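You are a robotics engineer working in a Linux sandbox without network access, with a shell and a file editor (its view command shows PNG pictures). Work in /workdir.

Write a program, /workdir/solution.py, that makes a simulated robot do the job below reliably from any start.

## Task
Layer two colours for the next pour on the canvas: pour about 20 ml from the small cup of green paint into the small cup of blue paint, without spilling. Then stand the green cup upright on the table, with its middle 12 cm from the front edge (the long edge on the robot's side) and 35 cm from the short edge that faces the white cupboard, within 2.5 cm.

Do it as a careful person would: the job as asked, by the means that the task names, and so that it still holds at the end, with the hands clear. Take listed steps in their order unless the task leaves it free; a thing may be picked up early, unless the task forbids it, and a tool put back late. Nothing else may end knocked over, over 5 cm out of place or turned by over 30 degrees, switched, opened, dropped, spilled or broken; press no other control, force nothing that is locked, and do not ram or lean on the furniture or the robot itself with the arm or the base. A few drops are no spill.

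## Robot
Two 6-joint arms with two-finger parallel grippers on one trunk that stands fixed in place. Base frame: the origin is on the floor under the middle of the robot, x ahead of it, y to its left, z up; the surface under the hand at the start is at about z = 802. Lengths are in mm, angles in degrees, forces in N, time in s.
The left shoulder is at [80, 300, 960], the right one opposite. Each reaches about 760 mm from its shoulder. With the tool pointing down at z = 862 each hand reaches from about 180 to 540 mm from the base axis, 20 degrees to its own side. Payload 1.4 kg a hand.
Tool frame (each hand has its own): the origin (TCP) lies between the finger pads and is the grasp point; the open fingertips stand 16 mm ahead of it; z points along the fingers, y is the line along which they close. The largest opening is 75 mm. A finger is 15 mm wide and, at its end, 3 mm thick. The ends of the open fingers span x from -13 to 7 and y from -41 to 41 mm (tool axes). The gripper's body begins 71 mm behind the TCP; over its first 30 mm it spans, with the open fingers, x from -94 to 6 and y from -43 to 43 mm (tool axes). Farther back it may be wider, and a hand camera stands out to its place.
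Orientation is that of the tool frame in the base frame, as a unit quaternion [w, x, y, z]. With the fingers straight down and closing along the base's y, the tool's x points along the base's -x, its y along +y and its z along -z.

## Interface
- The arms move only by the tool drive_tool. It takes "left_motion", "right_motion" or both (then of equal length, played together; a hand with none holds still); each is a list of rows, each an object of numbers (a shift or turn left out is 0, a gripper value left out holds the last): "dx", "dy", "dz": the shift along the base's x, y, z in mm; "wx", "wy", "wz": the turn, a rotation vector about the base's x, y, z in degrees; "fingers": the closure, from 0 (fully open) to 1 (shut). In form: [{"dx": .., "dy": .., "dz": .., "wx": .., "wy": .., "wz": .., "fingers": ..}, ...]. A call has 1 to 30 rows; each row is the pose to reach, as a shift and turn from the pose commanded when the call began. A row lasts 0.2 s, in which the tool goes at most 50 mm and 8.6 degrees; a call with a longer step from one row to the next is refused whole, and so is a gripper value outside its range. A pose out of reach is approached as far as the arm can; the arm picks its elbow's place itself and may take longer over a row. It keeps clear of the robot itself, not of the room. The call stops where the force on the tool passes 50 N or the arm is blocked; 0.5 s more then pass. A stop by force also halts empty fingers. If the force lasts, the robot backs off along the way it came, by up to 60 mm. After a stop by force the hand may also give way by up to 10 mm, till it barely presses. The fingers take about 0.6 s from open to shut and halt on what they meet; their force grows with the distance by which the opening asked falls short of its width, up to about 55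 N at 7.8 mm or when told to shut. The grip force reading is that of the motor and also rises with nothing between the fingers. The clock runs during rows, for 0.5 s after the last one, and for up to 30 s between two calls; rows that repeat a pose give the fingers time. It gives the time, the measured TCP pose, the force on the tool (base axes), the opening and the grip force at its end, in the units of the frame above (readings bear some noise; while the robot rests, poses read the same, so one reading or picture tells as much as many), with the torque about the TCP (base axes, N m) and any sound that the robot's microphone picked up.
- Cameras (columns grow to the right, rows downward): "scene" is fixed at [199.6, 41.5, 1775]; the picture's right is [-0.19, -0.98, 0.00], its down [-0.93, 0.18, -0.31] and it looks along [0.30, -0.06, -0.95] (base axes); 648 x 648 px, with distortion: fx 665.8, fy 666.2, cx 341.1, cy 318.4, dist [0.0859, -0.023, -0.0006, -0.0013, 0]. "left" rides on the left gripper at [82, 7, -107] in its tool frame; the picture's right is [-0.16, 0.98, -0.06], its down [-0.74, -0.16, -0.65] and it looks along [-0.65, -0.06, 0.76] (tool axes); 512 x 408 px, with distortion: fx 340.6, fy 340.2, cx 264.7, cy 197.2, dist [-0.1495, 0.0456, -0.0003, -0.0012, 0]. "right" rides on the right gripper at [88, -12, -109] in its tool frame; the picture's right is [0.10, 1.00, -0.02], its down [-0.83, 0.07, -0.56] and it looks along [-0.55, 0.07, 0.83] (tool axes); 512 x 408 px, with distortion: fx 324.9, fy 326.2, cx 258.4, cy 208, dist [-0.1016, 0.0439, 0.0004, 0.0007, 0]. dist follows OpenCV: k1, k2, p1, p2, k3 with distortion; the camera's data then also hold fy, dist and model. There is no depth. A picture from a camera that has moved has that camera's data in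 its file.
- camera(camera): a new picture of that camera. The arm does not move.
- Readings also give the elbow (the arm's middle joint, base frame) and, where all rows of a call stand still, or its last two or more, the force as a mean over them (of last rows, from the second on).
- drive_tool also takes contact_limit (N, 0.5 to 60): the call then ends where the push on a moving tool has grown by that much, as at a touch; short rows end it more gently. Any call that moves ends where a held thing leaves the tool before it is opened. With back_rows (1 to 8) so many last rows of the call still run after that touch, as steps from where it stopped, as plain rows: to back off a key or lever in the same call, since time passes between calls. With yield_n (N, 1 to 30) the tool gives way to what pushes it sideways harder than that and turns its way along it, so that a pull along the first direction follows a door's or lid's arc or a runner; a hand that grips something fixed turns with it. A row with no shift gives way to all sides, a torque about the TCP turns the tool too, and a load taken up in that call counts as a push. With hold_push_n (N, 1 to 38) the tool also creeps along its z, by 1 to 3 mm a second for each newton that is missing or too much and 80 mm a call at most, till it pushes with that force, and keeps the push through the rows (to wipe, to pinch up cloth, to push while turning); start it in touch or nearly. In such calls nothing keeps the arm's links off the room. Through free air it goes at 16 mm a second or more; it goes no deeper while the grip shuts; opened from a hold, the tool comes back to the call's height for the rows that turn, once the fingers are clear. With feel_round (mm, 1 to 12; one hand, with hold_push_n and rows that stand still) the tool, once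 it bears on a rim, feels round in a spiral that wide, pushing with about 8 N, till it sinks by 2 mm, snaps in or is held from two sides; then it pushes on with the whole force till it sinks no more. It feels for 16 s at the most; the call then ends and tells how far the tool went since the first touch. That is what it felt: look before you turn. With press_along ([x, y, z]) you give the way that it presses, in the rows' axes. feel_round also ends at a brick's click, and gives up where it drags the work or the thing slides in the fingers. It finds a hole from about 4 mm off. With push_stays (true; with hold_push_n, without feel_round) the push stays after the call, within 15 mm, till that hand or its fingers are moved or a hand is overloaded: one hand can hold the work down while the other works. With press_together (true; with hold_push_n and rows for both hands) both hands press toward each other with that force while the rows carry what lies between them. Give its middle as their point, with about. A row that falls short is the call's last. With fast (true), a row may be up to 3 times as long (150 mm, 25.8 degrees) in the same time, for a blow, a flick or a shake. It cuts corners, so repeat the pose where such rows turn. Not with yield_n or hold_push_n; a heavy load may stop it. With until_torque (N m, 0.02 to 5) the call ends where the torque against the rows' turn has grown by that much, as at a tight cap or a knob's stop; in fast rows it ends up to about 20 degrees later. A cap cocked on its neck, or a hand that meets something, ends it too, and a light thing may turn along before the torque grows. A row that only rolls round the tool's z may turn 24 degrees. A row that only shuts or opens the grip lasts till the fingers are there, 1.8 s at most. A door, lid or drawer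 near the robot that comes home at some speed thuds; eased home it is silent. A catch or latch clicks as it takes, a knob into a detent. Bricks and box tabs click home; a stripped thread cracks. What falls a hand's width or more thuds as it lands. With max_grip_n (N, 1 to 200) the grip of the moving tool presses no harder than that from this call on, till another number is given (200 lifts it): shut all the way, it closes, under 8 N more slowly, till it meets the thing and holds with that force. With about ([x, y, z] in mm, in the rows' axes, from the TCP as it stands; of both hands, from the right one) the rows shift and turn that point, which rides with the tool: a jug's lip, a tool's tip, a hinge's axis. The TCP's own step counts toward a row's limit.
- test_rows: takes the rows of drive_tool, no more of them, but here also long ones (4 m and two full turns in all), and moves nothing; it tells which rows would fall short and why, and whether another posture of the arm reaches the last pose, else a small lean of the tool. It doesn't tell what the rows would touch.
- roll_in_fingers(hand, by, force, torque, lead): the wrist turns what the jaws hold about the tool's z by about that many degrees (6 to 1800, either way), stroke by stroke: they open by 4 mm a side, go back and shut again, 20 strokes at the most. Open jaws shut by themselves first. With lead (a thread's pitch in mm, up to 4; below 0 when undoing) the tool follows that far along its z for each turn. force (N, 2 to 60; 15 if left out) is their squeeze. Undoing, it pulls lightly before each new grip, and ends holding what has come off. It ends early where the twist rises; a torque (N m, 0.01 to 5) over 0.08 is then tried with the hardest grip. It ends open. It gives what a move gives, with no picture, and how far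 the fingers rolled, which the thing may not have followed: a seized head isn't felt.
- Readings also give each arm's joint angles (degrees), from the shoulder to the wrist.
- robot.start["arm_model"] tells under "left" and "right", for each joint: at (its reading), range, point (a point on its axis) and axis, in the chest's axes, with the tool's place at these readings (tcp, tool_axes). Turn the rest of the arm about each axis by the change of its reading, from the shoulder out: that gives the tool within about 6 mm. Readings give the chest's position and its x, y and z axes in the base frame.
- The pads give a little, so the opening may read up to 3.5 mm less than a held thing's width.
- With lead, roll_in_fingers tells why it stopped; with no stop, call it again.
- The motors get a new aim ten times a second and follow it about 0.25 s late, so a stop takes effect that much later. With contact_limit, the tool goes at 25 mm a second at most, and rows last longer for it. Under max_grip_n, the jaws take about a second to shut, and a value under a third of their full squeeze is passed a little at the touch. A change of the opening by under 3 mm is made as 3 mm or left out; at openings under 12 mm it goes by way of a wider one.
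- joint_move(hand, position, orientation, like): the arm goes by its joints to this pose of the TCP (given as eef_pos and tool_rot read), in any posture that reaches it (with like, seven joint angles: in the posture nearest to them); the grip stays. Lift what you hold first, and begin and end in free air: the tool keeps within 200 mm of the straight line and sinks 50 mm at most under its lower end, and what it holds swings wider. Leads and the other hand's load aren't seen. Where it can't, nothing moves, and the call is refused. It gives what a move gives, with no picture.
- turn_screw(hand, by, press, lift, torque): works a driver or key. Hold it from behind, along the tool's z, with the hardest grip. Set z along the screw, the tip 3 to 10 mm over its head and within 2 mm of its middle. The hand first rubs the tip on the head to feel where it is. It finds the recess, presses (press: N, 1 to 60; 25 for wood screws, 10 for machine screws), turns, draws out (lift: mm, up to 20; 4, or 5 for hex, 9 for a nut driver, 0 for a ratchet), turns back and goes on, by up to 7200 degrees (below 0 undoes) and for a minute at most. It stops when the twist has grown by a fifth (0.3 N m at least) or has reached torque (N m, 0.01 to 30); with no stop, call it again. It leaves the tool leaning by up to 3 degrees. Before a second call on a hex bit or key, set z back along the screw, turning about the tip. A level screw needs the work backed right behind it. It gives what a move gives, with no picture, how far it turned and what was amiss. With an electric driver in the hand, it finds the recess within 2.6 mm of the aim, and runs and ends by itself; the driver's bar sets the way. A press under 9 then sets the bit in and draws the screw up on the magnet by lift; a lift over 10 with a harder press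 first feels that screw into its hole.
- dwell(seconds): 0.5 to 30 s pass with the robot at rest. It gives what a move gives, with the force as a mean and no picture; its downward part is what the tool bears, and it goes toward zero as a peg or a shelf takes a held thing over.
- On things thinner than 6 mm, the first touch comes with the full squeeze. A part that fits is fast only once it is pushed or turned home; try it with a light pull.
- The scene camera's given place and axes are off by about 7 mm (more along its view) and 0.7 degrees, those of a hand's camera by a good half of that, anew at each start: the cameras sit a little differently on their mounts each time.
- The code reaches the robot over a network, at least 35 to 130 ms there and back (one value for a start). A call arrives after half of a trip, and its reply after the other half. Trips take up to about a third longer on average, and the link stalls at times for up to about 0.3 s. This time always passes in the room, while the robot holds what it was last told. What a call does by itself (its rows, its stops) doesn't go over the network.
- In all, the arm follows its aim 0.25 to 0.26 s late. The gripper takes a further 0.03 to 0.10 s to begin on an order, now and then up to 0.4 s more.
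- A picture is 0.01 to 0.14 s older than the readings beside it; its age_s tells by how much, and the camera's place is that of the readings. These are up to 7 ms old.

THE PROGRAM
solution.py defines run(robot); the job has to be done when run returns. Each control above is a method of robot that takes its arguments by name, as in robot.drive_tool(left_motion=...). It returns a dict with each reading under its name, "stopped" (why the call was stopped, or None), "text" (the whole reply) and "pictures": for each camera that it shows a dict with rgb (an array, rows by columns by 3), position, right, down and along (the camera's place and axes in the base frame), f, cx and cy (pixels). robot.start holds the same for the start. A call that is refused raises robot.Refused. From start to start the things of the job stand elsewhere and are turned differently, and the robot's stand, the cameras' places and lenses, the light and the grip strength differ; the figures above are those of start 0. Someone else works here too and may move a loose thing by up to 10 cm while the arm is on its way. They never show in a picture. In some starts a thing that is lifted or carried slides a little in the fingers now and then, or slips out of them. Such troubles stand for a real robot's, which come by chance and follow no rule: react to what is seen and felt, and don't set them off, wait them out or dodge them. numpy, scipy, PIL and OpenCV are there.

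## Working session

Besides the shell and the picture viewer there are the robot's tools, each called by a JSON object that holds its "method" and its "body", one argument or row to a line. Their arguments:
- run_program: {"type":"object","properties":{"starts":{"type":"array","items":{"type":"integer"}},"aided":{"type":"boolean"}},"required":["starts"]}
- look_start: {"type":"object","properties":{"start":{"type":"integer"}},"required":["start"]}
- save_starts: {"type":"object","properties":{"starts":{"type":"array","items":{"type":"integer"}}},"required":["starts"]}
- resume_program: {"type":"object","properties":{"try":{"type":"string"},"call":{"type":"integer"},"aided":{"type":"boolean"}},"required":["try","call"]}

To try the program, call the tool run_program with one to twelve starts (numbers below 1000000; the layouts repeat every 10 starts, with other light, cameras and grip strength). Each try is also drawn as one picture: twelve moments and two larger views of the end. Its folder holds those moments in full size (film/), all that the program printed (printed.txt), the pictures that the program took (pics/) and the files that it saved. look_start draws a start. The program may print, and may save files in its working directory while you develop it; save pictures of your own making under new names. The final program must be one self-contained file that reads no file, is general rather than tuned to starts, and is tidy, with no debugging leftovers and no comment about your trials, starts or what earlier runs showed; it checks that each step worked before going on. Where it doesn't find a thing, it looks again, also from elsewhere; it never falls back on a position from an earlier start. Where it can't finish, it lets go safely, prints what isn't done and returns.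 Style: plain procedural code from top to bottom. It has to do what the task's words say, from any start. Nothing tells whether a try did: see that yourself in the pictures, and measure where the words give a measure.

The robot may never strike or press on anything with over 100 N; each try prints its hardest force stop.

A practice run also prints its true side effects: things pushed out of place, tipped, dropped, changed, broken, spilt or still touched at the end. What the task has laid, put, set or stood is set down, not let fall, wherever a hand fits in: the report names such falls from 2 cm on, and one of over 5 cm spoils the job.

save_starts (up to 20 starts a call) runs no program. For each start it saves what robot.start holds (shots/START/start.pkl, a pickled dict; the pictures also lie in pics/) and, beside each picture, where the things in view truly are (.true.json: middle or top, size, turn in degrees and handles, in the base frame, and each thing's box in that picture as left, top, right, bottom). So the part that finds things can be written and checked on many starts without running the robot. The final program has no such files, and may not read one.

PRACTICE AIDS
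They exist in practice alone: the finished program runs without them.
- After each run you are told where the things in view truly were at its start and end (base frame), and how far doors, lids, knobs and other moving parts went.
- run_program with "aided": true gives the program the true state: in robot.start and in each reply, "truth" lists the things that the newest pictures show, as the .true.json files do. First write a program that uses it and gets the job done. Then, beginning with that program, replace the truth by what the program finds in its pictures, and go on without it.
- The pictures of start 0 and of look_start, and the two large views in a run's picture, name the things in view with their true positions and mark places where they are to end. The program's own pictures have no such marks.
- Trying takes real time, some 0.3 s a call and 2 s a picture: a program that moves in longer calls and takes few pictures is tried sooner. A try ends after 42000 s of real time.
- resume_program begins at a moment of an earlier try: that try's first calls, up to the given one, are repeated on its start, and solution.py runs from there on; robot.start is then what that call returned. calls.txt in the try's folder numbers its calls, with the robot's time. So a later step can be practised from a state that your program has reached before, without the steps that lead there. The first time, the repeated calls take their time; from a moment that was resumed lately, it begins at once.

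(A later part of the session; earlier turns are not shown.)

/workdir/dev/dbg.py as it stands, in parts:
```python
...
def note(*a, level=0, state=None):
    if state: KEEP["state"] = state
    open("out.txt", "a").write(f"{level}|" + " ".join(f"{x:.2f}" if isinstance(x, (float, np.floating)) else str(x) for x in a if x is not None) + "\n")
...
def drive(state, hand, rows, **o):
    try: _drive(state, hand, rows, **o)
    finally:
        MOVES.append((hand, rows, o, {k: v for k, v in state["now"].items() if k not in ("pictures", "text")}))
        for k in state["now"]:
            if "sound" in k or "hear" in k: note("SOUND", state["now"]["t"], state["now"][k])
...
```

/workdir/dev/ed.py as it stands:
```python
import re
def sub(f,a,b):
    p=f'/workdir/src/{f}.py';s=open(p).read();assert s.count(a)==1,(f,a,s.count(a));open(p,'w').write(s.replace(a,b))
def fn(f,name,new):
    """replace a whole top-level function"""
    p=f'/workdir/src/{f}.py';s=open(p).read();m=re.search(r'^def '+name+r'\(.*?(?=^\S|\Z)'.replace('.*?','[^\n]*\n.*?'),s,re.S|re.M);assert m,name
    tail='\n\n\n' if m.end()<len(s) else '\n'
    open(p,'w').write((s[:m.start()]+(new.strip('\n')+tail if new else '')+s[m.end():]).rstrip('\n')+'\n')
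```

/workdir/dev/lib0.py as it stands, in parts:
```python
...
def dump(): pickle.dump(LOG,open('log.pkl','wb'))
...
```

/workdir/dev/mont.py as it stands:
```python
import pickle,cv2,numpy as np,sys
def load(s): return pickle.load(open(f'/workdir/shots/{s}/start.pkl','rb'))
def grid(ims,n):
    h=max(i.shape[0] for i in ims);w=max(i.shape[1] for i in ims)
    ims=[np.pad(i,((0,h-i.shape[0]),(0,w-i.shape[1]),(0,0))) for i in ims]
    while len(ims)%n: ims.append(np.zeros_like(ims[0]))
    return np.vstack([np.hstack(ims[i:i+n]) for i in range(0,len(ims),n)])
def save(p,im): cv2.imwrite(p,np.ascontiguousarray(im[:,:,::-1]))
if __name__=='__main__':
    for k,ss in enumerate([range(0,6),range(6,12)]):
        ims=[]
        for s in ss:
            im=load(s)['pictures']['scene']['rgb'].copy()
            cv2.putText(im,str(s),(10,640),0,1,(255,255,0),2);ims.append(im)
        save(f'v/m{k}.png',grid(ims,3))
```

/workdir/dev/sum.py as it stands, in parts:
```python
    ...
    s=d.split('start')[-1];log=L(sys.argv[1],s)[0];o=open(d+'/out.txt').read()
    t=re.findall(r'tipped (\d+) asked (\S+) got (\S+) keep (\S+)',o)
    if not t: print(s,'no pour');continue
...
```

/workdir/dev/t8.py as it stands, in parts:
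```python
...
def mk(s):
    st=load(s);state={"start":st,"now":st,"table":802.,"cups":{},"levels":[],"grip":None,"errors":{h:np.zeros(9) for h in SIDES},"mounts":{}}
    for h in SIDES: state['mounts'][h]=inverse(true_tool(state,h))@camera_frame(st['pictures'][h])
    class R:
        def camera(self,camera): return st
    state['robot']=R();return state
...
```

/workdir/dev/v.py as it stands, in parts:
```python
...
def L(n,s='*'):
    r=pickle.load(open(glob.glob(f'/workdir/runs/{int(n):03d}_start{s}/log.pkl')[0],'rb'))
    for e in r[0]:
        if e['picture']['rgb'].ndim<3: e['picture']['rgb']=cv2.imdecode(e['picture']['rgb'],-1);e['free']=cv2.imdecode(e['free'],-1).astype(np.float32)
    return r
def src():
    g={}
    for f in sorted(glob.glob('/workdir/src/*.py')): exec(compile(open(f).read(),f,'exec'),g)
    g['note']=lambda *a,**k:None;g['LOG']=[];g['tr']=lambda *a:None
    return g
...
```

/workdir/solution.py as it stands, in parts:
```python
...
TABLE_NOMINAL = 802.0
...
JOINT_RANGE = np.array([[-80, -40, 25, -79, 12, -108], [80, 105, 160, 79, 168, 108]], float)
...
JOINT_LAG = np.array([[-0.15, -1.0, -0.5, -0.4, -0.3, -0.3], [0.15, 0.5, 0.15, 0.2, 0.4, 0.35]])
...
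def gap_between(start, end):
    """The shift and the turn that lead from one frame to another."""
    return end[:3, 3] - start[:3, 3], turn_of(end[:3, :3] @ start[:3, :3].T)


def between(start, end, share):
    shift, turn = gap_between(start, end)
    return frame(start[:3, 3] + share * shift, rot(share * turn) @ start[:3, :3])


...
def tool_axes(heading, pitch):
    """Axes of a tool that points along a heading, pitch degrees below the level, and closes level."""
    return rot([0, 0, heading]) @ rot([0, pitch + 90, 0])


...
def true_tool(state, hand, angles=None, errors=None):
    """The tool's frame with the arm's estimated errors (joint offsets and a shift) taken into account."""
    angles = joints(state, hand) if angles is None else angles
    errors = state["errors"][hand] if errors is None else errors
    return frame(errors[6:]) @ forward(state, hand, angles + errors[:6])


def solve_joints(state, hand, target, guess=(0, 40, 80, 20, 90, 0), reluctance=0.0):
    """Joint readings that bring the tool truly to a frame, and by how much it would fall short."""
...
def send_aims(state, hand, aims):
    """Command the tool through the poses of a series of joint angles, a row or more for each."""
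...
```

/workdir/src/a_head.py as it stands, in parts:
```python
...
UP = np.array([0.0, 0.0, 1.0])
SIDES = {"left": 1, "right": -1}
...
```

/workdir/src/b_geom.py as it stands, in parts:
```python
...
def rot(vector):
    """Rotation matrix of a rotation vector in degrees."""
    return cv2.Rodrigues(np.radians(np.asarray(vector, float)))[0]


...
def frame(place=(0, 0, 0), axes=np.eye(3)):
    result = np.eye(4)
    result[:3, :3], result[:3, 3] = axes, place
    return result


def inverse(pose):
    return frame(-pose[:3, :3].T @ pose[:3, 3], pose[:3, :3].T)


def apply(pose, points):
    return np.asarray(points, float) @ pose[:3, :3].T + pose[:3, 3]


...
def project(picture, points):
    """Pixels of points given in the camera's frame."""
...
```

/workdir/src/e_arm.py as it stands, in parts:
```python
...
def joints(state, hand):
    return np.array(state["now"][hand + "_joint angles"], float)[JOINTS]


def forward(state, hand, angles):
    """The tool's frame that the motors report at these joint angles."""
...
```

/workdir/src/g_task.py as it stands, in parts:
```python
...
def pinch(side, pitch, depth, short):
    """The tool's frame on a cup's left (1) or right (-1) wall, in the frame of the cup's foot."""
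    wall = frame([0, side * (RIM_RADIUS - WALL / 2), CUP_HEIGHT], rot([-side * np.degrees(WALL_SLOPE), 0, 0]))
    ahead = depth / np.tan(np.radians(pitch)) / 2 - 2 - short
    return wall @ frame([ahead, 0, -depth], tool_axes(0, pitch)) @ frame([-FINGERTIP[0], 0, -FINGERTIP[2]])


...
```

```bash
cd /workdir && cut -c3- $(ls -d runs/* | tail -1)/out.txt | tr -s ' ' | pr -3 -t -w 170
```

```text
arrive 6.30 [55.9 23.4 31.3] [0.2 4.9]			 arrive 81.70 [49.6 45.3 19.5] [0.2 3.9]		  arrive 157.40 [34.8 74.6 10.1] [0.9 4.8]
dwell 8.40 [55.9 23.4 31.3] [0.2 4.9]			 dwell 83.80 [49.5 45.3 19.5] [0.1 5.1]			  dwell 159.60 [34.8 74.6 10.1] [0.9 4.8]
dwell 10.50 [55.9 23.4 31.3] [0.2 4.9]			 dwell 85.90 [49.6 45.3 19.5] [0.2 3.9]			  dwell 161.70 [34.8 74.6 10.1] [0.9 4.8]
dwell 12.60 [55.9 23.4 31.3] [0.2 4.9]			 dwell 88.00 [49.6 45.3 19.5] [0.2 3.9]			  dwell 163.80 [34.8 74.6 10.1] [0.9 4.8]
still3 13.90 [55.9 23.4 31.3] [0.2 4.9]			 still3 89.20 [49.6 45.3 19.5] [0.2 3.9]		  still3 165.00 [34.8 74.6 10.1] [0.9 4.8]
still3 15.10 [55.9 23.4 31.3] [0.2 4.9]			 still3 90.40 [49.6 45.3 19.5] [0.2 3.9]		  still3 166.20 [34.8 74.6 10.1] [0.9 4.8]
still3 16.30 [55.9 23.4 31.3] [0.2 4.9]			 still3 91.70 [49.6 45.3 19.5] [0.2 3.9]		  still3 167.40 [34.8 74.6 10.1] [0.9 4.8]
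still3 17.50 [55.9 23.4 31.3] [0.2 4.9]			 still3 92.90 [49.6 45.3 19.5] [0.2 3.9]		  still3 168.70 [34.8 74.6 10.1] [0.9 4.8]
still3 18.80 [55.9 23.4 31.3] [0.2 4.9]			 still3 94.10 [49.6 45.3 19.5] [0.2 3.9]		  still3 169.90 [34.8 74.6 10.1] [0.9 4.8]
still3 20.00 [55.9 23.4 31.3] [0.2 4.9]			 still3 95.30 [49.6 45.3 19.5] [0.2 3.9]		  still3 171.10 [34.8 74.6 10.1] [0.9 4.8]
still15 23.60 [55.9 23.4 31.3] [0.2 4.9]		 still15 98.90 [49.6 45.3 19.5] [0.2 3.9]		  still15 174.70 [34.8 74.6 10.1] [0.9 4.8]
still15 27.20 [55.9 23.4 31.3] [0.2 4.9]		 still15 102.50 [49.6 45.3 19.5] [0.2 3.9]		  still15 178.30 [34.8 74.6 10.1] [0.9 4.8]
still15 30.80 [55.9 23.4 31.3] [0.2 4.9]		 still15 106.20 [49.6 45.3 19.5] [0.2 3.9]		  still15 181.90 [34.8 74.6 10.1] [0.9 4.8]
fingers 32.20 [55.9 23.4 31.3] [0.2 4.9]		 fingers 108.00 [49.5 45.2 19.5] [0.3 5.9]		  fingers 183.40 [34.8 74.6 10. ] [1.2 5.1]
fingers 33.70 [56.4 22.1 31.9] [0.5 6.9]		 fingers 109.50 [49.5 45.2 19.6] [0. 5.5]		  fingers 184.80 [34.8 74.6 10. ] [1.2 5.1]
fingers 35.50 [56.4 23. 31.4] [1.3 1.9]			 fingers 110.90 [49.5 45.2 19.6] [0. 5.5]		  fingers 186.20 [34.8 74.6 10. ] [1.2 5.1]
fingers 36.90 [56.4 22.9 31.5] [1.1 2.3]		 fingers 112.30 [49.5 45.2 19.6] [0. 5.5]		  fingers 187.60 [34.8 74.6 10. ] [1.2 5.1]
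other 38.10 [56.4 22.9 31.5] [1.1 2.3]			 other 113.50 [49.5 45.2 19.6] [0. 5.5]			  other 189.00 [34.8 74.6 10. ] [1.2 5.1]
other 39.40 [56.4 22.9 31.5] [1.1 2.3]			 other 114.70 [49.5 45.2 19.6] [0. 5.5]			  other 190.20 [34.8 74.6 10. ] [1.2 5.1]
other 40.60 [56.4 22.9 31.5] [1.1 2.3]			 other 115.90 [49.5 45.2 19.6] [0. 5.5]			  other 191.40 [34.8 74.6 10. ] [1.2 5.1]
dz30 43.00 [54.5 22.8 32.6] [ 2.2 -4.4]			 dz30 118.40 [52.9 31.7 29.5] [-0.5 7.1]		  dz30 193.90 [34.7 69. 16.5] [-0.2 -2.2]
 dwell1 44.60 [54.5 22.8 32.6] [ 2.2 -4.4]		  dwell1 120.10 [52.9 31.7 29.5] [-0.5 7.1]		   dwell1 195.50 [34.7 69. 16.5] [-0.2 -2.2]
 dwell5 50.20 [54.5 22.8 32.6] [ 2.2 -4.4]		  dwell5 125.70 [52.9 31.7 29.5] [-0.5 7.1]		   dwell5 201.10 [34.7 69. 16.5] [-0.2 -2.2]
dz-30 52.70 [47.8 43.6 19.4] [ 1.5 -12.1]		 dz-30 128.10 [50.9 45. 20.2] [ 0.5 -10.9]		  dz-30 203.50 [34.8 74.2 10.7] [0.5 5.9]
 dwell1 54.30 [47.8 43.6 19.4] [ 1.5 -12.1]		  dwell1 129.70 [50.9 45. 20.2] [ 0.5 -10.9]		   dwell1 205.20 [34.8 74.2 10.7] [0.5 5.9]
 dwell5 59.90 [47.8 43.6 19.4] [ 1.5 -12.1]		  dwell5 135.30 [50.9 45. 20.2] [ 0.5 -10.9]		   dwell5 210.80 [34.8 74.2 10.7] [0.5 5.9]
dz30 62.30 [51.1 28. 29.8] [-1.7 4.6]			 dz30 137.80 [53.1 31.6 29.7] [-0.5 4.9]		  dz30 213.20 [34.8 68.9 16.3] [ 0.7 -1.8]
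 dwell1 64.00 [51.1 28.1 29.7] [-1.5 4.2]		  dwell1 139.50 [53.1 31.6 29.7] [-0.5 4.9]		   dwell1 214.80 [34.8 68.9 16.3] [ 0.7 -1.8]
 dwell5 69.60 [51.1 28.1 29.7] [-1.5 4.2]		  dwell5 145.10 [53.1 31.6 29.7] [-0.5 4.9]		   dwell5 220.40 [34.8 68.9 16.3] [ 0.7 -1.8]
dz-30 72.00 [48. 43.3 19.4] [ 2.2 -12. ]		 dz-30 147.50 [50.8 45.1 20.3] [ -0.1 -10.9]		  dz-30 222.90 [34.8 74.9 10.4] [-0.9 1.5]
 dwell1 73.60 [48. 43.3 19.4] [ 2.2 -12. ]		  dwell1 149.20 [50.8 45.1 20.3] [ -0.1 -10.9]		   dwell1 224.50 [34.8 74.9 10.4] [-0.9 1.5]
 dwell5 79.20 [48. 43.3 19.4] [ 2.2 -12. ]		  dwell5 154.80 [50.8 45.1 20.3] [ -0.1 -10.9]		   dwell5 230.10 [34.8 74.9 10.4] [-0.9 1.5]
```

```bash
cd /workdir && cat > dev/lag3.py <<'E'
import sys;sys.path.insert(0,'dev')
from v import *
globals().update(src())
def meas(r,h):
    w,x,y,z=r[h+'_tool_rot'];return frame(r[h+'_eef_pos'],Rotation.from_quat([x,y,z,w]).as_matrix())
def lags(n,s):
    log,st,MV=L(n,s)[:3];R=[]
    for h in SIDES:
        state={'start':st,'now':st};q=joints(state,h);C=meas(st,h);qc0=q
        for hand,rows,o,r in MV:
            if hand!=h: continue
            if r['stopped'] or any('reach' in k for k in r): C=meas(r,h)
            else: w=rows[-1];C=frame(C[:3,3]+[w.get(k,0) for k in ('dx','dy','dz')],rot([w.get(k,0) for k in ('wx','wy','wz')])@C[:3,:3])
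            state['now']=r;q1=joints(state,h);M=meas(r,h);F=forward(state,h,q1);Cm=F@inverse(M)@C
            qc=least_squares(lambda a:((forward(state,h,a)-Cm)*[200,200,200,1]).ravel(),q1).x
            R.append(dict(h=h,t=r['t'],n=len(rows),q=q1,dq=q1-q,dc=qc-qc0,lag=qc-q1,d=C[:3,3]-M[:3,3],fk=F[:3,3]-M[:3,3],f=r[h+'_ft_force'],fing='fingers' in rows[0]));q=q1;qc0=qc
    return R
if __name__=='__main__':
    np.set_printoptions(precision=2)
    for r in lags(13,4):
        if abs(r['dq']).max()>.05 and r['h']=='left': print(r['t'],np.round(r['q'][1:3]),'dq',r['dq'][1:4],'lag',r['lag'][1:4],'fk',r['fk'],r['f'][2])
    for r in lags(12,1):
        if 140<r['t']<175: print(r['t'],np.round(r['q'][1:3]),'dq',r['dq'][1:4],'lag',r['lag'][1:4],'fk',r['fk'],r['f'][2])
    P=np.array([load(s)['left_eef_pos']+load(s)['right_eef_pos'] for s in range(30)]);print(P.mean(0),P.std(0))
E
python3 dev/lag3.py
```

```text
Traceback (most recent call last):
  File "/workdir/dev/lag3.py", line 20, in <module>
    for r in lags(13,4):
             ~~~~^^^^^^
  File "/workdir/dev/lag3.py", line 7, in lags
    log,st,MV=L(n,s)[:3];R=[]
              ~^^^^^
  File "/workdir/dev/v.py", line 5, in L
    r=pickle.load(open(glob.glob(f'/workdir/runs/{int(n):03d}_start{s}/log.pkl')[0],'rb'))
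                       ~~~~~~~~~~~~~~~~~~~~~~~~~~~~~~~~~~~~~~~~~~~~~~~~~~~~~~~~~^^^
IndexError: list index out of range
```

```bash
cd /workdir && sed -i 's/for r in lags(13,4):/for r in []:/' dev/lag3.py && python3 dev/lag3.py; tail -n 3 runs/013_start4/calls.txt | cut -c1-600
```

```text
143.8 [63. 21.] dq [ 80.1 -94.1   2.9] lag [-1.58  3.28 -2.62] fk [0.11 0.   0.08] -0.5
145.6 [64. 28.] dq [ 0.9  6.7 -6.5] lag [ 0.98 -0.56 -0.26] fk [ 0.32 -0.35  0.67] 0.5
148.5 [66. 25.] dq [ 1.9 -3.1  1.8] lag [-1.16  3.09 -2.34] fk [-0.22  0.02  0.17] 0.2
151.7 [70. 26.] dq [  3.9   1.5 -16.7] lag [ 0.13 -0.05 -0.43] fk [0.03 0.22 0.41] 1.2
153.7 [73. 24.] dq [ 3.1 -2.2 -0.9] lag [-0.07  0.41 -1.01] fk [0.26 0.06 0.67] 0.6
155.5 [74. 25.] dq [ 1.4  1.  -0.8] lag [-0.4   0.21 -0.84] fk [ 0.44 -0.03  0.77] -0.9
156.7 [71. 27.] dq [-2.9  2.1 -1.5] lag [ 0.83 -3.33  0.76] fk [0.06 0.38 0.19] -1.8
157.9 [74. 25.] dq [ 2.4 -2.7  1.4] lag [ 0.07  1.75 -1.36] fk [-0.16  0.25  0.31] 0.4
161.0 [74. 26.] dq [ 0.   1.8 -1.2] lag [ 0.04  0.04 -0.35] fk [ 0.36 -0.21  0.38] -0.3
162.8 [72. 24.] dq [-1.6 -3.   4.3] lag [-0.88  0.97 -1.74] fk [ 0.07 -0.37  0.41] -1.2
164.1 [73. 26.] dq [ 1.   2.5 -2.6] lag [ 0.06  0.37 -1.33] fk [0.07 0.23 0.08] 0.0
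165.3 [72. 26.] dq [-0.9  0.2  0. ] lag [-0.43 -1.67 -0.17] fk [ 0.09 -0.2  -0.34] -1.8
167.0 [72. 25.] dq [-0.5 -1.2  2.3] lag [-0.69 -0.79 -0.61] fk [-0.15 -0.27 -0.11] -0.6
172.7 [56. 55.] dq [-15.3  29.9  -9.9] lag [-1.04 -0.23 -0.53] fk [-0.04 -0.48 -0.43] -0.9
173.9 [56. 54.] dq [-0.3 -1.  -0.2] lag [-0.99 -0.07 -1.5 ] fk [-0.16 -0.62 -0.07] -2.4
[ 396.41  299.59  886.48  396.58 -301.04  884.24] [1.7  1.76 2.05 1.92 1.66 0.15]
97 222.9 s drive_tool
98 224.5 s dwell
99 230.1 s dwell
```

```bash
cd /workdir && cat > dev/x2.py <<'E'


OPT = {}
def follow(state, hand, path, nudge=False):
    lead = state["leads"][hand]
    if OPT["meas"]:
        lead = np.clip(solve_joints(state, hand, true_tool(state, hand, state["aims"][hand]), path[0] + lead, OPT["meas"])[0] - path[0], *JOINT_LAG)
    trim = state["aims"][hand] - path[0] - lead
    aims = []
    lo, hi = JOINT_LAG * (OPT["share"] if nudge else 1)
    for before, angles in zip(path, path[1:]):
        lead = np.clip(lead + (OPT["gain"] if nudge else 3) * (angles - before), np.minimum(lo, lead), np.maximum(hi, lead))
        aims.append(angles + lead + trim / (1 + np.sum((angles - path[0]) ** 2) / 25 ** 2))
    state["leads"][hand] = lead
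    send_aims(state, hand, aims)

def move(state, hand, target, pace=1.0, within=None):
    here = true_tool(state, hand)
    shift, turn = gap_between(here, target)
    count = int(np.hypot(np.linalg.norm(shift) / 27, np.linalg.norm(turn) / 4.8) / pace) + 2
    path = [joints(state, hand)]
    for share in np.sin(np.linspace(0, np.pi / 2, count + 1)[1:]) ** 2:
        path.append(solve_joints(state, hand, between(here, target, share), path[-1])[0])
    follow(state, hand, path)
    R = []
    for k in range(6 if within else 0):
        shift, turn = gap_between(true_tool(state, hand), true_tool(state, hand, path[-1]))
        R.append(np.r_[shift, np.linalg.norm(turn)])
        if k == 5 or np.linalg.norm(shift) < within and np.linalg.norm(turn) < 0.8:
            break
        angles = joints(state, hand)
        nearer = solve_joints(state, hand, true_tool(state, hand, path[-1]), angles, reluctance=OPT["rel"])[0]
        follow(state, hand, np.linspace(angles, nearer, OPT["rows"]), True)
    return np.array(R)

def run(robot):
    start = robot.start
    state = {"robot": robot, "start": start, "now": start, "table": TABLE_NOMINAL, "cups": {}, "levels": [], "grip": None,
             "errors": {}, "sightings": {}, "edges": {}, "aims": {}, "leads": {}, "mounts": {}}
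    for hand in SIDES:
        state["errors"][hand], state["aims"][hand], state["leads"][hand] = np.zeros(9), joints(state, hand), np.zeros(6)
    h = "left"; out = []
    for name, o in (("A", dict(meas=0, share=1, gain=3, rows=3, rel=4)), ("B", dict(meas=3, share=1, gain=3, rows=3, rel=4)),
                    ("C", dict(meas=3, share=.8, gain=2, rows=7, rel=4)), ("D", dict(meas=0, share=.8, gain=1, rows=7, rel=6))):
        OPT.update(o)
        for x in (822, 808, 770):
            for rep in range(2):
                move(state, h, frame([x - 60, 300, 990], tool_axes(0, 28)))
                for z, pace, w in ((975, .4, 5), (949, .2, None), (941, .15, 2.5), (None, 0, 0), (957, .15, 2.5), (985, .3, 2.5)):
                    if z is None:
                        a = true_tool(state, h); drive(state, h, [{"fingers": .4 + .6 * rep}] * 3); out.append((name, x, z, gap_between(a, true_tool(state, h))[0], joints(state, h)))
                    else: out.append((name, x, z, move(state, h, frame([x, 300, z], tool_axes(0, 20)), pace, w), joints(state, h)))
    pickle.dump(out, open("x.pkl", "wb"))
E
cat src/[a-z]_*.py dev/dbg.py dev/x2.py > solution.py
cat > dev/e4.py <<'E'
import pickle,glob,sys,numpy as np
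np.set_printoptions(precision=1,suppress=True,linewidth=200)
O=sum([pickle.load(open(f,'rb')) for f in glob.glob(f'runs/{sys.argv[1]}_*/x.pkl')],[])
for n in sorted({o[0] for o in O}):
    for x in sorted({o[1] for o in O}):
        R=[o[3] for o in O if o[:2]==(n,x) and o[2] and len(o[3])];F=[o for o in O if o[:2]==(n,x) and o[2] is None]
        d=[np.linalg.norm(r[:,:3],axis=1) for r in R];later=np.concatenate([a[1:] for a in d])
        print(n,x,'elbow %.0f'%F[0][4][2],'first %.1f nudges %.1f later mean %.1f max %.1f final mean %.1f max %.1f'%(np.mean([a[0] for a in d]),np.mean([len(a)-1 for a in d]),later.mean(),later.max(),np.mean([a[-1] for a in d]),max(a[-1] for a in d)),'drift z',np.array([f[3][2] for f in F]))
E
```

```text
(no output)
```

{"method": "run_program", "body": {
  "starts": [4,1],
  "aided": true
}}

```text
start 4: the program ran to its end; ended at 682 s after 375 calls; force stops 0; side effects: none; picture: runs/014_start4/film.png
truly, at the start (base frame, mm): green paint cup middle [696.0, 99.0, 826.0], turned -23.0 degrees; blue paint cup middle [568.0, 147.0, 826.0], turned -140.0 degrees; painting table middle [809.0, 433.0, 400.0], turned -86.0 degrees; scale tare button middle [648.0, -245.0, 819.0], slid to -0.0 (shut 0.0, open 2.0); sponge middle [657.0, -341.0, 816.0]; scale middle [703.0, -158.0, 809.0], turned -65.0 degrees; spray bottle trigger middle [823.0, -332.0, 967.0], turned to -0.0 degrees (shut 0.0, open 20.0); water spray bottle middle [826.0, -361.0, 905.0], turned -83.0 degrees
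truly, at the end (base frame, mm): green paint cup middle [696.0, 99.0, 826.0], turned -23.0 degrees; blue paint cup middle [568.0, 147.0, 826.0], turned -140.0 degrees; painting table middle [809.0, 433.0, 400.0], turned -86.0 degrees; yellow-tipped stir stick middle [893.0, 123.0, 849.0], turned 137.0 degrees; wet canvas middle [847.0, 481.0, 817.0], turned -60.0 degrees; scale tare button middle [648.0, -245.0, 819.0], slid to -0.0 (shut 0.0, open 2.0); sponge middle [657.0, -341.0, 816.0]; yellow paint cup middle [912.0, 107.0, 826.0], turned -92.0 degrees; red-tipped stir stick middle [1000.0, 178.0, 848.0], turned 124.0 degrees; red paint cup middle [1013.0, 158.0, 826.0], turned -82.0 degrees; scale middle [703.0, -158.0, 809.0], turned -65.0 degrees; black paint cup middle [1022.0, 45.0, 826.0], turned -90.0 degrees; black-tipped stir stick middle [1017.0, 24.0, 846.0], turned -102.0 degrees; clear mixing cup middle [924.0, -59.0, 826.0], turned -84.0 degrees; spray bottle trigger middle [823.0, -332.0, 967.0], turned to -0.0 degrees (shut 0.0, open 20.0); water spray bottle middle [826.0, -361.0, 905.0], turned -83.0 degrees
truly, parts that move: scale tare button slides from 0 (shut) to 2 (open) mm: -0 at the start, -0 to -0 on the way, -0 at the end; spray bottle trigger turns from 0 (shut) to 20 (open) degrees: -0 at the start, -0 to -0 on the way, -0 at the end

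start 1: the program ran to its end; ended at 619 s after 338 calls; force stops 0; side effects: none; picture: runs/014_start1/film.png
truly, at the start (base frame, mm): green paint cup middle [742.0, 23.0, 826.0], turned -107.0 degrees; blue paint cup middle [498.0, 130.0, 826.0], turned 157.0 degrees; painting table middle [825.0, 336.0, 399.0], turned -92.0 degrees; sponge middle [596.0, -427.0, 816.0]; scale middle [673.0, -243.0, 808.0], turned -51.0 degrees
truly, at the end (base frame, mm): green paint cup middle [742.0, 23.0, 826.0], turned -107.0 degrees; blue paint cup middle [498.0, 130.0, 826.0], turned 157.0 degrees; painting table middle [825.0, 336.0, 399.0], turned -92.0 degrees; wet canvas middle [879.0, 375.0, 817.0], turned -114.0 degrees; sponge middle [596.0, -427.0, 816.0]; scale middle [673.0, -243.0, 808.0], turned -51.0 degrees; red-tipped stir stick middle [976.0, 68.0, 847.0], turned 108.0 degrees; yellow-tipped stir stick middle [880.0, 5.0, 848.0], turned 131.0 degrees; red paint cup middle [984.0, 45.0, 826.0], turned -98.0 degrees; yellow paint cup middle [896.0, -13.0, 826.0], turned -97.0 degrees; white paint cup middle [700.0, 701.0, 847.0], turned -86.0 degrees; white-tipped stir stick middle [693.0, 717.0, 867.0], turned 114.0 degrees
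```

```bash
cd /workdir && python3 dev/e4.py 014
```

```text
A 770 elbow 51 first 3.2 nudges 0.7 later mean 3.2 max 5.3 final mean 2.4 max 4.8 drift z [-0.9  0.4  0.   1.8]
A 808 elbow 27 first 5.9 nudges 2.6 later mean 8.7 max 34.6 final mean 5.5 max 23.8 drift z [-8.7 -0.4  3.4 -0.8]
A 822 elbow 28 first 7.2 nudges 3.2 later mean 9.8 max 28.3 final mean 5.8 max 13.9 drift z [-0.   0.7  1.3  2.2]
B 770 elbow 50 first 5.0 nudges 1.4 later mean 3.4 max 12.1 final mean 1.7 max 4.2 drift z [-0.9  0.   0.   0. ]
B 808 elbow 26 first 7.7 nudges 2.4 later mean 7.8 max 26.0 final mean 3.0 max 12.8 drift z [-0.1 -4.6  3.4  5.4]
B 822 elbow 26 first 8.2 nudges 2.4 later mean 9.2 max 21.2 final mean 4.8 max 18.7 drift z [ 4.2 -4.2 -1.3  0.1]
C 770 elbow 50 first 3.1 nudges 0.7 later mean 2.7 max 7.9 final mean 1.8 max 4.6 drift z [ 0.  -0.8 -1.2 -1.9]
C 808 elbow 24 first 7.4 nudges 3.0 later mean 7.1 max 23.3 final mean 2.4 max 8.3 drift z [ 0.  -1.5 -1.7 -0.2]
C 822 elbow 24 first 6.9 nudges 2.1 later mean 6.9 max 21.1 final mean 3.1 max 14.6 drift z [ 0.3 -2.3 -1.3 -0.4]
D 770 elbow 50 first 3.1 nudges 0.7 later mean 3.1 max 5.9 final mean 2.2 max 4.8 drift z [-2.6  0.   0.  -0. ]
D 808 elbow 25 first 4.9 nudges 2.3 later mean 7.7 max 28.1 final mean 4.3 max 28.1 drift z [ 3.4  7.7 -0.4 -3.3]
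D 822 elbow 27 first 7.5 nudges 2.0 later mean 7.0 max 20.2 final mean 3.5 max 8.9 drift z [  0.   -4.6   0.4 -15.5]
```

```bash
cd /workdir && python3 - <<'E'
s=open('dev/x2.py').read()
s=s.replace('''("A", dict(meas=0, share=1, gain=3, rows=3, rel=4)), ("B", dict(meas=3, share=1, gain=3, rows=3, rel=4)),
                    ("C", dict(meas=3, share=.8, gain=2, rows=7, rel=4)), ("D", dict(meas=0, share=.8, gain=1, rows=7, rel=6)))''','''("A", dict(meas=0, share=1, gain=3, rows=6, rel=4)),
                    ("C", dict(meas=3, share=.8, gain=2, rows=6, rel=4)))''')
s=s.replace("for x in (822, 808, 770):\n","for x in (31, 35, 39, 44):\n            X = forward(state, h, solve_joints(state, h, frame([900, 300, 941], tool_axes(0, 20)))[0])[0, 3]\n            X = brentq(lambda X: solve_joints(state, h, frame([X, 300, 941], tool_axes(0, 20)))[0][2] - x, 700, 820); JOINT_RANGE[0, 2] = x - 2; note(x, X)\n")
s=s.replace("frame([x - 60,","frame([X - 60,").replace("frame([x, 300, z]","frame([X, 300, z]").replace("    pickle.dump(out","            JOINT_RANGE[0, 2] = 25\n    pickle.dump(out")
open('dev/x3.py','w').write(s)
E
cat src/[a-z]_*.py dev/dbg.py dev/x3.py > solution.py; python3 -m py_compile solution.py
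```

```text
(no output)
```

{"method": "run_program", "body": {
  "starts": [4,1],
  "aided": true
}}

```text
start 4: the program ran to its end; ended at 435 s after 228 calls; force stops 0; side effects: none; picture: runs/015_start4/film.png
truly, at the start (base frame, mm): green paint cup middle [696.0, 99.0, 826.0], turned -23.0 degrees; blue paint cup middle [568.0, 147.0, 826.0], turned -140.0 degrees; painting table middle [809.0, 433.0, 400.0], turned -86.0 degrees; scale tare button middle [648.0, -245.0, 819.0], slid to -0.0 (shut 0.0, open 2.0); sponge middle [657.0, -341.0, 816.0]; scale middle [703.0, -158.0, 809.0], turned -65.0 degrees; spray bottle trigger middle [823.0, -332.0, 967.0], turned to -0.0 degrees (shut 0.0, open 20.0); water spray bottle middle [826.0, -361.0, 905.0], turned -83.0 degrees
truly, at the end (base frame, mm): green paint cup middle [696.0, 99.0, 826.0], turned -23.0 degrees; blue paint cup middle [568.0, 147.0, 826.0], turned -140.0 degrees; painting table middle [809.0, 433.0, 400.0], turned -86.0 degrees; yellow-tipped stir stick middle [893.0, 123.0, 849.0], turned 137.0 degrees; wet canvas middle [847.0, 481.0, 817.0], turned -60.0 degrees; scale tare button middle [648.0, -245.0, 819.0], slid to -0.0 (shut 0.0, open 2.0); sponge middle [657.0, -341.0, 816.0]; yellow paint cup middle [912.0, 107.0, 826.0], turned -92.0 degrees; red-tipped stir stick middle [1000.0, 178.0, 848.0], turned 124.0 degrees; red paint cup middle [1013.0, 158.0, 826.0], turned -82.0 degrees; scale middle [703.0, -158.0, 809.0], turned -65.0 degrees; black paint cup middle [1022.0, 45.0, 826.0], turned -90.0 degrees; black-tipped stir stick middle [1017.0, 24.0, 846.0], turned -102.0 degrees; clear mixing cup middle [924.0, -59.0, 826.0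], turned -84.0 degrees; spray bottle trigger middle [823.0, -332.0, 967.0], turned to -0.0 degrees (shut 0.0, open 20.0); water spray bottle middle [826.0, -361.0, 905.0], turned -83.0 degrees
truly, parts that move: scale tare button slides from 0 (shut) to 2 (open) mm: -0 at the start, -0 to -0 on the way, -0 at the end; spray bottle trigger turns from 0 (shut) to 20 (open) degrees: -0 at the start, -0 to -0 on the way, -0 at the end

start 1: the program ran to its end; ended at 404 s after 218 calls; force stops 0; side effects: none; picture: runs/015_start1/film.png
truly, at the start (base frame, mm): green paint cup middle [742.0, 23.0, 826.0], turned -107.0 degrees; blue paint cup middle [498.0, 130.0, 826.0], turned 157.0 degrees; painting table middle [825.0, 336.0, 399.0], turned -92.0 degrees; sponge middle [596.0, -427.0, 816.0]; scale middle [673.0, -243.0, 808.0], turned -51.0 degrees
truly, at the end (base frame, mm): green paint cup middle [742.0, 23.0, 826.0], turned -107.0 degrees; blue paint cup middle [498.0, 130.0, 826.0], turned 157.0 degrees; painting table middle [825.0, 336.0, 399.0], turned -92.0 degrees; wet canvas middle [879.0, 375.0, 817.0], turned -114.0 degrees; sponge middle [596.0, -427.0, 816.0]; scale middle [673.0, -243.0, 808.0], turned -51.0 degrees; red-tipped stir stick middle [976.0, 68.0, 847.0], turned 108.0 degrees; yellow-tipped stir stick middle [880.0, 5.0, 848.0], turned 131.0 degrees; red paint cup middle [984.0, 45.0, 826.0], turned -98.0 degrees; yellow paint cup middle [896.0, -13.0, 826.0], turned -97.0 degrees; white paint cup middle [700.0, 701.0, 847.0], turned -86.0 degrees; white-tipped stir stick middle [693.0, 717.0, 867.0], turned 114.0 degrees
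```

```bash
cd /workdir && python3 dev/e4.py 015; head -4 runs/015_start1/out.txt
```

```text
A 31 elbow 32 first 4.4 nudges 2.8 later mean 9.1 max 28.0 final mean 4.7 max 19.9 drift z [ 0.  -0.7  0.3  1.1]
A 35 elbow 35 first 5.4 nudges 2.1 later mean 6.5 max 14.5 final mean 3.7 max 10.2 drift z [-2.8 -5.   0.4  0.4]
A 39 elbow 38 first 4.9 nudges 2.0 later mean 5.3 max 15.9 final mean 4.1 max 15.9 drift z [-1.8  0.2 -0.4  1.6]
A 44 elbow 44 first 3.2 nudges 0.6 later mean 3.5 max 9.6 final mean 2.2 max 4.8 drift z [ 0.  -5.5  3.4 -0.7]
C 31 elbow 32 first 4.1 nudges 1.8 later mean 5.4 max 26.9 final mean 1.9 max 3.9 drift z [-0.4  0.4  3.4 -1.9]
C 35 elbow 36 first 3.3 nudges 1.5 later mean 4.9 max 13.6 final mean 2.3 max 4.8 drift z [0.8 0.3 0.1 0.4]
C 39 elbow 39 first 3.7 nudges 1.3 later mean 4.9 max 20.3 final mean 2.2 max 4.2 drift z [-0.9 -0.3 -0.   2.5]
C 44 elbow 44 first 3.9 nudges 1.8 later mean 3.0 max 9.8 final mean 2.0 max 4.6 drift z [-1.3 -0.4 -5.4 -0.7]
0|31 790.38
0|35 787.31
0|39 783.60
0|44 778.08
```

```bash
cd /workdir && python3 - <<'E'
import pickle,glob,numpy as np
np.set_printoptions(precision=0,suppress=True,linewidth=200)
O=sum([pickle.load(open(f,'rb')) for f in glob.glob('runs/015_*/x.pkl')],[])
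for z in (975,941,957,985):
    print(z,' | '.join(f"{o[1]}:"+' '.join('%.0f,%.0f'%(r[0],r[2]) for r in o[3]) for o in O if o[0]=='C' and o[2]==z))
E
```

```text
975 31:-0,-2 | 31:-1,0 | 35:1,-3 | 35:-0,-5 | 39:0,-7 -0,-2 | 39:-0,-6 1,3 | 44:-0,-6 -0,-1 | 44:1,-6 -0,2 | 31:-2,-6 0,14 -2,-27 4,19 -1,-7 2,2 | 31:-0,-8 -1,-1 | 35:-2,-5 -0,13 0,-4 | 35:-2,-6 -0,12 -1,-7 0,1 | 39:0,-6 -2,-7 2,20 -1,-1 | 39:-1,-4 | 44:0,-5 -1,-3 | 44:1,-6 -1,-1
941 31:1,4 -1,-2 | 31:1,2 0,-3 0,-1 | 35:1,1 | 35:-1,-2 | 39:-1,2 | 39:-1,0 | 44:-1,-3 -1,-2 | 44:-1,3 -0,1 | 31:-0,9 -1,-0 | 31:-0,3 -1,-2 0,2 -1,-3 1,-1 | 35:-1,-1 | 35:-0,5 -2,-6 0,6 0,2 -2,-6 -1,-1 | 39:-1,2 | 39:-0,5 -3,-4 -1,3 -1,-3 -1,-3 -1,2 | 44:0,-1 | 44:-3,-5 -1,3 -2,-3 -1,3 -2,2 -1,3
957 31:1,2 | 31:-0,-7 0,5 -0,-5 1,-1 | 35:-1,-4 -1,-5 2,4 0,-6 1,-5 1,3 | 35:1,-2 | 39:-1,1 | 39:-3,-4 2,3 -1,-11 1,-4 3,7 0,-3 | 44:-1,5 0,-3 2,1 | 44:-1,2 1,-4 0,1 | 31:0,-2 | 31:-1,-8 0,-0 1,4 -1,-10 1,8 1,1 | 35:-1,-3 2,-1 | 35:0,-1 | 39:-1,-3 0,1 | 39:-1,2 | 44:-0,4 -1,-3 -0,-4 1,3 -0,-3 0,-2 | 44:-1,1
985 31:1,-3 0,-7 1,2 -1,-3 1,7 0,-4 | 31:1,1 | 35:0,-4 2,-2 1,-5 -0,-0 | 35:-1,3 1,-4 1,-3 3,7 1,-4 2,2 | 39:1,2 | 39:0,1 | 44:-0,-1 | 44:-1,-2 2,-2 0,-10 1,3 1,-2 0,-5 | 31:-1,-3 0,0 | 31:-1,-2 0,-2 | 35:-2,0 | 35:0,1 | 39:1,3 0,-5 1,-3 2,1 | 39:3,5 1,-7 2,-2 | 44:-2,-5 1,-1 | 44:2,-2 1,-4 0,-1
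```

```bash
cd /workdir && python3 - <<'E'
import sys;sys.path.insert(0,'dev')
from ed import *
fn('e_arm','solve_joints','''
def tool_miss(state, hand, angles, target):
    miss = true_tool(state, hand, angles) - target
    return np.concatenate([miss[:3, 3], 200 * miss[:3, :3].ravel()])


def solve_joints(state, hand, target, guess=(0, 40, 80, 20, 90, 0)):
    """Joint readings that bring the tool truly to a frame, and by how much it would fall short."""
    low, high = JOINT_RANGE
    solution = least_squares(lambda angles: tool_miss(state, hand, angles, target), np.clip(guess, low + 1, high - 1),
                             bounds=(low, high), xtol=1e-4, ftol=1e-3)
    return solution.x, np.linalg.norm(solution.fun)


def least_turns(state, hand, angles, target):
    """Small turns of the joints that take the tool most of the way to a frame close by."""
    return least_squares(lambda turns: np.r_[tool_miss(state, hand, angles + turns, target), 3.5 * JOINT_LAG[0] * turns],
                         np.zeros(6), method="lm", ftol=1e-3).x
''')
s=open('dev/x3.py').read()
s=s.replace('solve_joints(state, hand, true_tool(state, hand, state["aims"][hand]), path[0] + lead, OPT["meas"])[0] - path[0]','lead + least_turns(state, hand, path[0] + lead, true_tool(state, hand, state["aims"][hand]))')
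s=s.replace('solve_joints(state, hand, true_tool(state, hand, path[-1]), angles, reluctance=OPT["rel"])[0]','angles + OPT["rel"] * least_turns(state, hand, angles, true_tool(state, hand, path[-1]))')
s=s.replace('("A", dict(meas=0, share=1, gain=3, rows=6, rel=4))','("F", dict(meas=0, share=1, gain=1.5, rows=6, rel=.6))').replace('("C", dict(meas=3, share=.8, gain=2, rows=6, rel=4))','("E", dict(meas=3, share=.7, gain=2, rows=6, rel=.7))').replace('(31, 35, 39, 44)','(32, 36, 42, 60)')
open('dev/x4.py','w').write(s)
E
cat src/[a-z]_*.py dev/dbg.py dev/x4.py > solution.py; python3 -m py_compile solution.py
```

```text
(no output)
```

{"method": "run_program", "body": {
  "starts": [4,1],
  "aided": true
}}

```text
start 4: the program ran to its end; ended at 374 s after 197 calls; force stops 0; side effects: none; picture: runs/016_start4/film.png
truly, at the start (base frame, mm): green paint cup middle [696.0, 99.0, 826.0], turned -23.0 degrees; blue paint cup middle [568.0, 147.0, 826.0], turned -140.0 degrees; painting table middle [809.0, 433.0, 400.0], turned -86.0 degrees; scale tare button middle [648.0, -245.0, 819.0], slid to -0.0 (shut 0.0, open 2.0); sponge middle [657.0, -341.0, 816.0]; scale middle [703.0, -158.0, 809.0], turned -65.0 degrees; spray bottle trigger middle [823.0, -332.0, 967.0], turned to -0.0 degrees (shut 0.0, open 20.0); water spray bottle middle [826.0, -361.0, 905.0], turned -83.0 degrees
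truly, at the end (base frame, mm): green paint cup middle [696.0, 99.0, 826.0], turned -23.0 degrees; blue paint cup middle [568.0, 147.0, 826.0], turned -140.0 degrees; painting table middle [809.0, 433.0, 400.0], turned -86.0 degrees; wet canvas middle [847.0, 481.0, 817.0], turned -60.0 degrees; yellow-tipped stir stick middle [893.0, 123.0, 849.0], turned 137.0 degrees; scale tare button middle [648.0, -245.0, 819.0], slid to -0.0 (shut 0.0, open 2.0); sponge middle [657.0, -341.0, 816.0]; yellow paint cup middle [912.0, 107.0, 826.0], turned -92.0 degrees; red-tipped stir stick middle [1000.0, 178.0, 848.0], turned 124.0 degrees; red paint cup middle [1013.0, 158.0, 826.0], turned -82.0 degrees; scale middle [703.0, -158.0, 809.0], turned -65.0 degrees; black paint cup middle [1022.0, 45.0, 826.0], turned -90.0 degrees; black-tipped stir stick middle [1017.0, 24.0, 846.0], turned -102.0 degrees; clear mixing cup middle [924.0, -59.0, 826.0], turned -84.0 degrees; spray bottle trigger middle [823.0, -332.0, 967.0], turned to -0.0 degrees (shut 0.0, open 20.0); water spray bottle middle [826.0, -361.0, 905.0], turned -83.0 degrees
truly, parts that move: scale tare button slides from 0 (shut) to 2 (open) mm: -0 at the start, -0 to -0 on the way, -0 at the end; spray bottle trigger turns from 0 (shut) to 20 (open) degrees: -0 at the start, -0 to -0 on the way, -0 at the end

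start 1: the program ran to its end; ended at 366 s after 198 calls; force stops 0; side effects: none; picture: runs/016_start1/film.png
truly, at the start (base frame, mm): green paint cup middle [742.0, 23.0, 826.0], turned -107.0 degrees; blue paint cup middle [498.0, 130.0, 826.0], turned 157.0 degrees; painting table middle [825.0, 336.0, 399.0], turned -92.0 degrees; sponge middle [596.0, -427.0, 816.0]; scale middle [673.0, -243.0, 808.0], turned -51.0 degrees
truly, at the end (base frame, mm): green paint cup middle [742.0, 23.0, 826.0], turned -107.0 degrees; blue paint cup middle [498.0, 130.0, 826.0], turned 157.0 degrees; painting table middle [825.0, 336.0, 399.0], turned -92.0 degrees; wet canvas middle [879.0, 375.0, 817.0], turned -114.0 degrees; sponge middle [596.0, -427.0, 816.0]; scale middle [673.0, -243.0, 808.0], turned -51.0 degrees; yellow-tipped stir stick middle [880.0, 5.0, 848.0], turned 131.0 degrees; red-tipped stir stick middle [976.0, 68.0, 847.0], turned 108.0 degrees; yellow paint cup middle [896.0, -13.0, 826.0], turned -97.0 degrees; red paint cup middle [984.0, 45.0, 826.0], turned -98.0 degrees; white paint cup middle [700.0, 701.0, 847.0], turned -86.0 degrees; white-tipped stir stick middle [693.0, 717.0, 867.0], turned 114.0 degrees
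```

```bash
cd /workdir && python3 dev/e4.py 016; python3 - <<'E'
import pickle,glob,numpy as np
O=sum([pickle.load(open(f,'rb')) for f in glob.glob('runs/016_*/x.pkl')],[])
for n in 'EF':
  for z in (975,941,957):
    print(n,z,' | '.join(f"{o[1]}:"+' '.join('%.0f'%(r[2]) for r in o[3]) for o in O if o[0]==n and o[2]==z))
E
```

```text
E 32 elbow 32 first 4.1 nudges 2.0 later mean 4.7 max 12.8 final mean 2.2 max 4.0 drift z [-0.9  0.4  2.6 -8.1]
E 36 elbow 36 first 3.8 nudges 1.6 later mean 4.4 max 16.9 final mean 1.9 max 4.4 drift z [-0.4  2.1  0.6 -0.7]
E 42 elbow 42 first 4.4 nudges 1.2 later mean 3.3 max 14.5 final mean 1.8 max 4.1 drift z [-2.6 -0.4 -3.3 -1. ]
E 60 elbow 60 first 3.7 nudges 0.6 later mean 1.8 max 4.1 final mean 1.8 max 4.3 drift z [ 0.  -2.3  0.  -0.2]
F 32 elbow 31 first 4.7 nudges 1.5 later mean 5.7 max 20.8 final mean 2.2 max 4.6 drift z [ 1.2 -5.2 -1.2  0. ]
F 36 elbow 36 first 5.0 nudges 1.9 later mean 4.8 max 14.1 final mean 1.8 max 2.8 drift z [1.3 0.  0.  0. ]
F 42 elbow 41 first 3.9 nudges 1.4 later mean 3.2 max 9.8 final mean 1.7 max 4.1 drift z [ 0.  -1.  -2.  -5.1]
F 60 elbow 60 first 4.1 nudges 0.5 later mean 1.8 max 3.6 final mean 2.0 max 3.7 drift z [ 0.7 -1.7 -0.1 -0.4]
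E 975 32:-7 4 | 32:-7 13 -0 | 36:-6 17 -4 | 36:-7 0 | 42:-5 -1 | 42:-9 4 | 60:-2 | 60:-4 | 32:-4 | 32:-7 11 -3 | 36:-2 | 36:-6 -0 | 42:-8 -5 3 | 42:-7 3 | 60:-3 | 60:-6 0
E 941 32:-3 6 -3 4 -8 -0 | 32:4 -3 5 5 2 | 36:-3 0 | 36:2 5 -3 7 -0 | 42:-1 | 42:6 -1 | 60:3 3 1 | 60:-5 1 | 32:-6 10 -1 | 32:-2 | 36:-1 | 36:-3 6 -6 7 -2 2 | 42:-3 -2 | 42:-2 6 -1 | 60:5 -3 -1 | 60:-0
E 957 32:1 | 32:-4 2 -10 -5 5 -2 | 36:1 | 36:2 | 42:-0 | 42:0 | 60:4 -2 | 60:1 | 32:3 -7 -3 -5 -3 2 | 32:-2 | 36:-5 -3 -3 -4 3 -1 | 36:-0 | 42:1 | 42:2 -4 1 | 60:1 | 60:9 -0
F 975 32:-7 4 | 32:-6 4 | 36:-3 | 36:-7 14 -0 | 42:-6 -0 | 42:-7 1 | 60:-1 | 60:-8 3 | 32:-4 | 32:-2 | 36:-6 10 -6 5 -5 3 | 36:-8 2 | 42:-4 | 42:-5 -2 | 60:-3 | 60:-2
F 941 32:-7 11 -2 | 32:-0 | 36:2 | 36:12 -2 | 42:0 4 -2 7 2 | 42:0 | 60:-1 | 60:1 | 32:-2 5 9 -0 | 32:-1 | 36:5 7 -2 | 36:5 6 1 | 42:2 2 | 42:1 | 60:2 | 60:0
F 957 32:2 -21 5 -1 | 32:1 | 36:-1 | 36:-4 -13 0 | 42:-4 -10 -3 4 0 | 42:6 -2 | 60:6 -2 | 60:5 2 | 32:-7 -6 -1 | 32:1 | 36:3 2 | 36:-3 -5 -5 -2 | 42:-1 | 42:-4 0 | 60:4 -1 | 60:7 -1
```

```bash
cd /workdir && cat > dev/e5.py <<'E'
import sys;sys.path.insert(0,'dev')
from t8 import *
state=mk(0);h='right';JOINT_RANGE[0,2]=15
for shape in [(45,18,0),(41,17,0),(37,16,2),(34,15,3),(34,15,6),(31,15,4),(31,14,8),(28,15,4),(28,13,10),(26,12,12),(24,12,14),(22,11,15),(29,9,13),(25,8,15)]:
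    def q(r):
        tool=frame([80,-300,802],rot([0,0,22]))@frame([r,0,0])@pinch(-1,*shape);return solve_joints(state,h,tool),tool
    R=[brentq(lambda r:q(r)[0][0][2]-q(r)[0][1]-e,560,790,xtol=.5) for e in (32,40,50)]
    print(shape,np.round(R),'cam room %.0f'%((q(650)[1]@state['mounts'][h])[2,3]-802-18))
for s,g in enumerate([(702,-57),(742,23),(702,-64),(644,-19),(696,99),(694,-96),(647,39),(713,-13),(714,-39),(745,-25)]): print(s,round(np.hypot(g[0]-80,g[1]-300)),round(np.hypot(g[0]-80,g[1]+300)),end=' | ')
E
python3 dev/e5.py
```

```text
(45, 18, 0) [639. 632. 619.] cam room 44
(41, 17, 0) [655. 648. 635.] cam room 35
(37, 16, 2) [672. 665. 652.] cam room 25
(34, 15, 3) [683. 676. 664.] cam room 19
(34, 15, 6) [686. 679. 667.] cam room 19
(31, 15, 4) [694. 687. 674.] cam room 11
(31, 14, 8) [698. 691. 679.] cam room 12
(28, 15, 4) [702. 695. 683.] cam room 3
(28, 13, 10) [710. 703. 690.] cam room 5
(26, 12, 12) [718. 711. 698.] cam room 1
(24, 12, 14) [724. 717. 705.] cam room -4
(22, 11, 15) [731. 724. 712.] cam room -8
(29, 9, 13) [713. 706. 694.] cam room 12
(25, 8, 15) [727. 720. 708.] cam room 2
0 717 668 | 1 718 737 | 2 721 665 | 3 648 630 | 4 648 734 | 5 731 647 | 6 624 661 | 7 706 695 | 8 719 686 | 9 740 720 | 
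```

```bash
cd /workdir && cat > dev/pz.py <<'E'
"""usage: pz.py RUN starts -> pour picture, blue afterwards (2 views), a row a start"""
import sys,re;sys.path.insert(0,'/workdir/dev')
from v import *
globals().update(src())
ims=[];S=int(sys.argv[3]) if len(sys.argv)>3 else 380
def crop(e,p,mm):
    c=apply(inverse(e['camera']),p);u=project(e['picture'],c);w=int(2*mm*e['picture']['f']/c[2])
    im=cv2.resize(cv2.getRectSubPix(e['picture']['rgb'],(w,w),tuple(map(float,u))),(S,S),interpolation=cv2.INTER_CUBIC)
    return np.ascontiguousarray(im if e['name']=='scene' else im[::-1,::-1])
for s in sys.argv[2].split(','):
    log=L(sys.argv[1],s)[0];o=open(glob.glob(f'runs/{int(sys.argv[1]):03d}_start{s}/out.txt')[0]).read()
    t=re.findall(r'tipped (\d+)',o)
    if not t: continue
    e=log[int(t[-1])];ims.append(crop(e,e['cups']['blue']+UP*55,70));cv2.putText(ims[-1],s,(3,18),0,.6,(255,255,0),2)
    for e in (log[-3],log[-1]): ims.append(crop(e,e['cups']['blue']+UP*25,85))
save('v/l.png',grid(ims,3 if S>300 else 6))
E
python3 dev/pz.py 12 1,4,9
```

```text
(no output)
```

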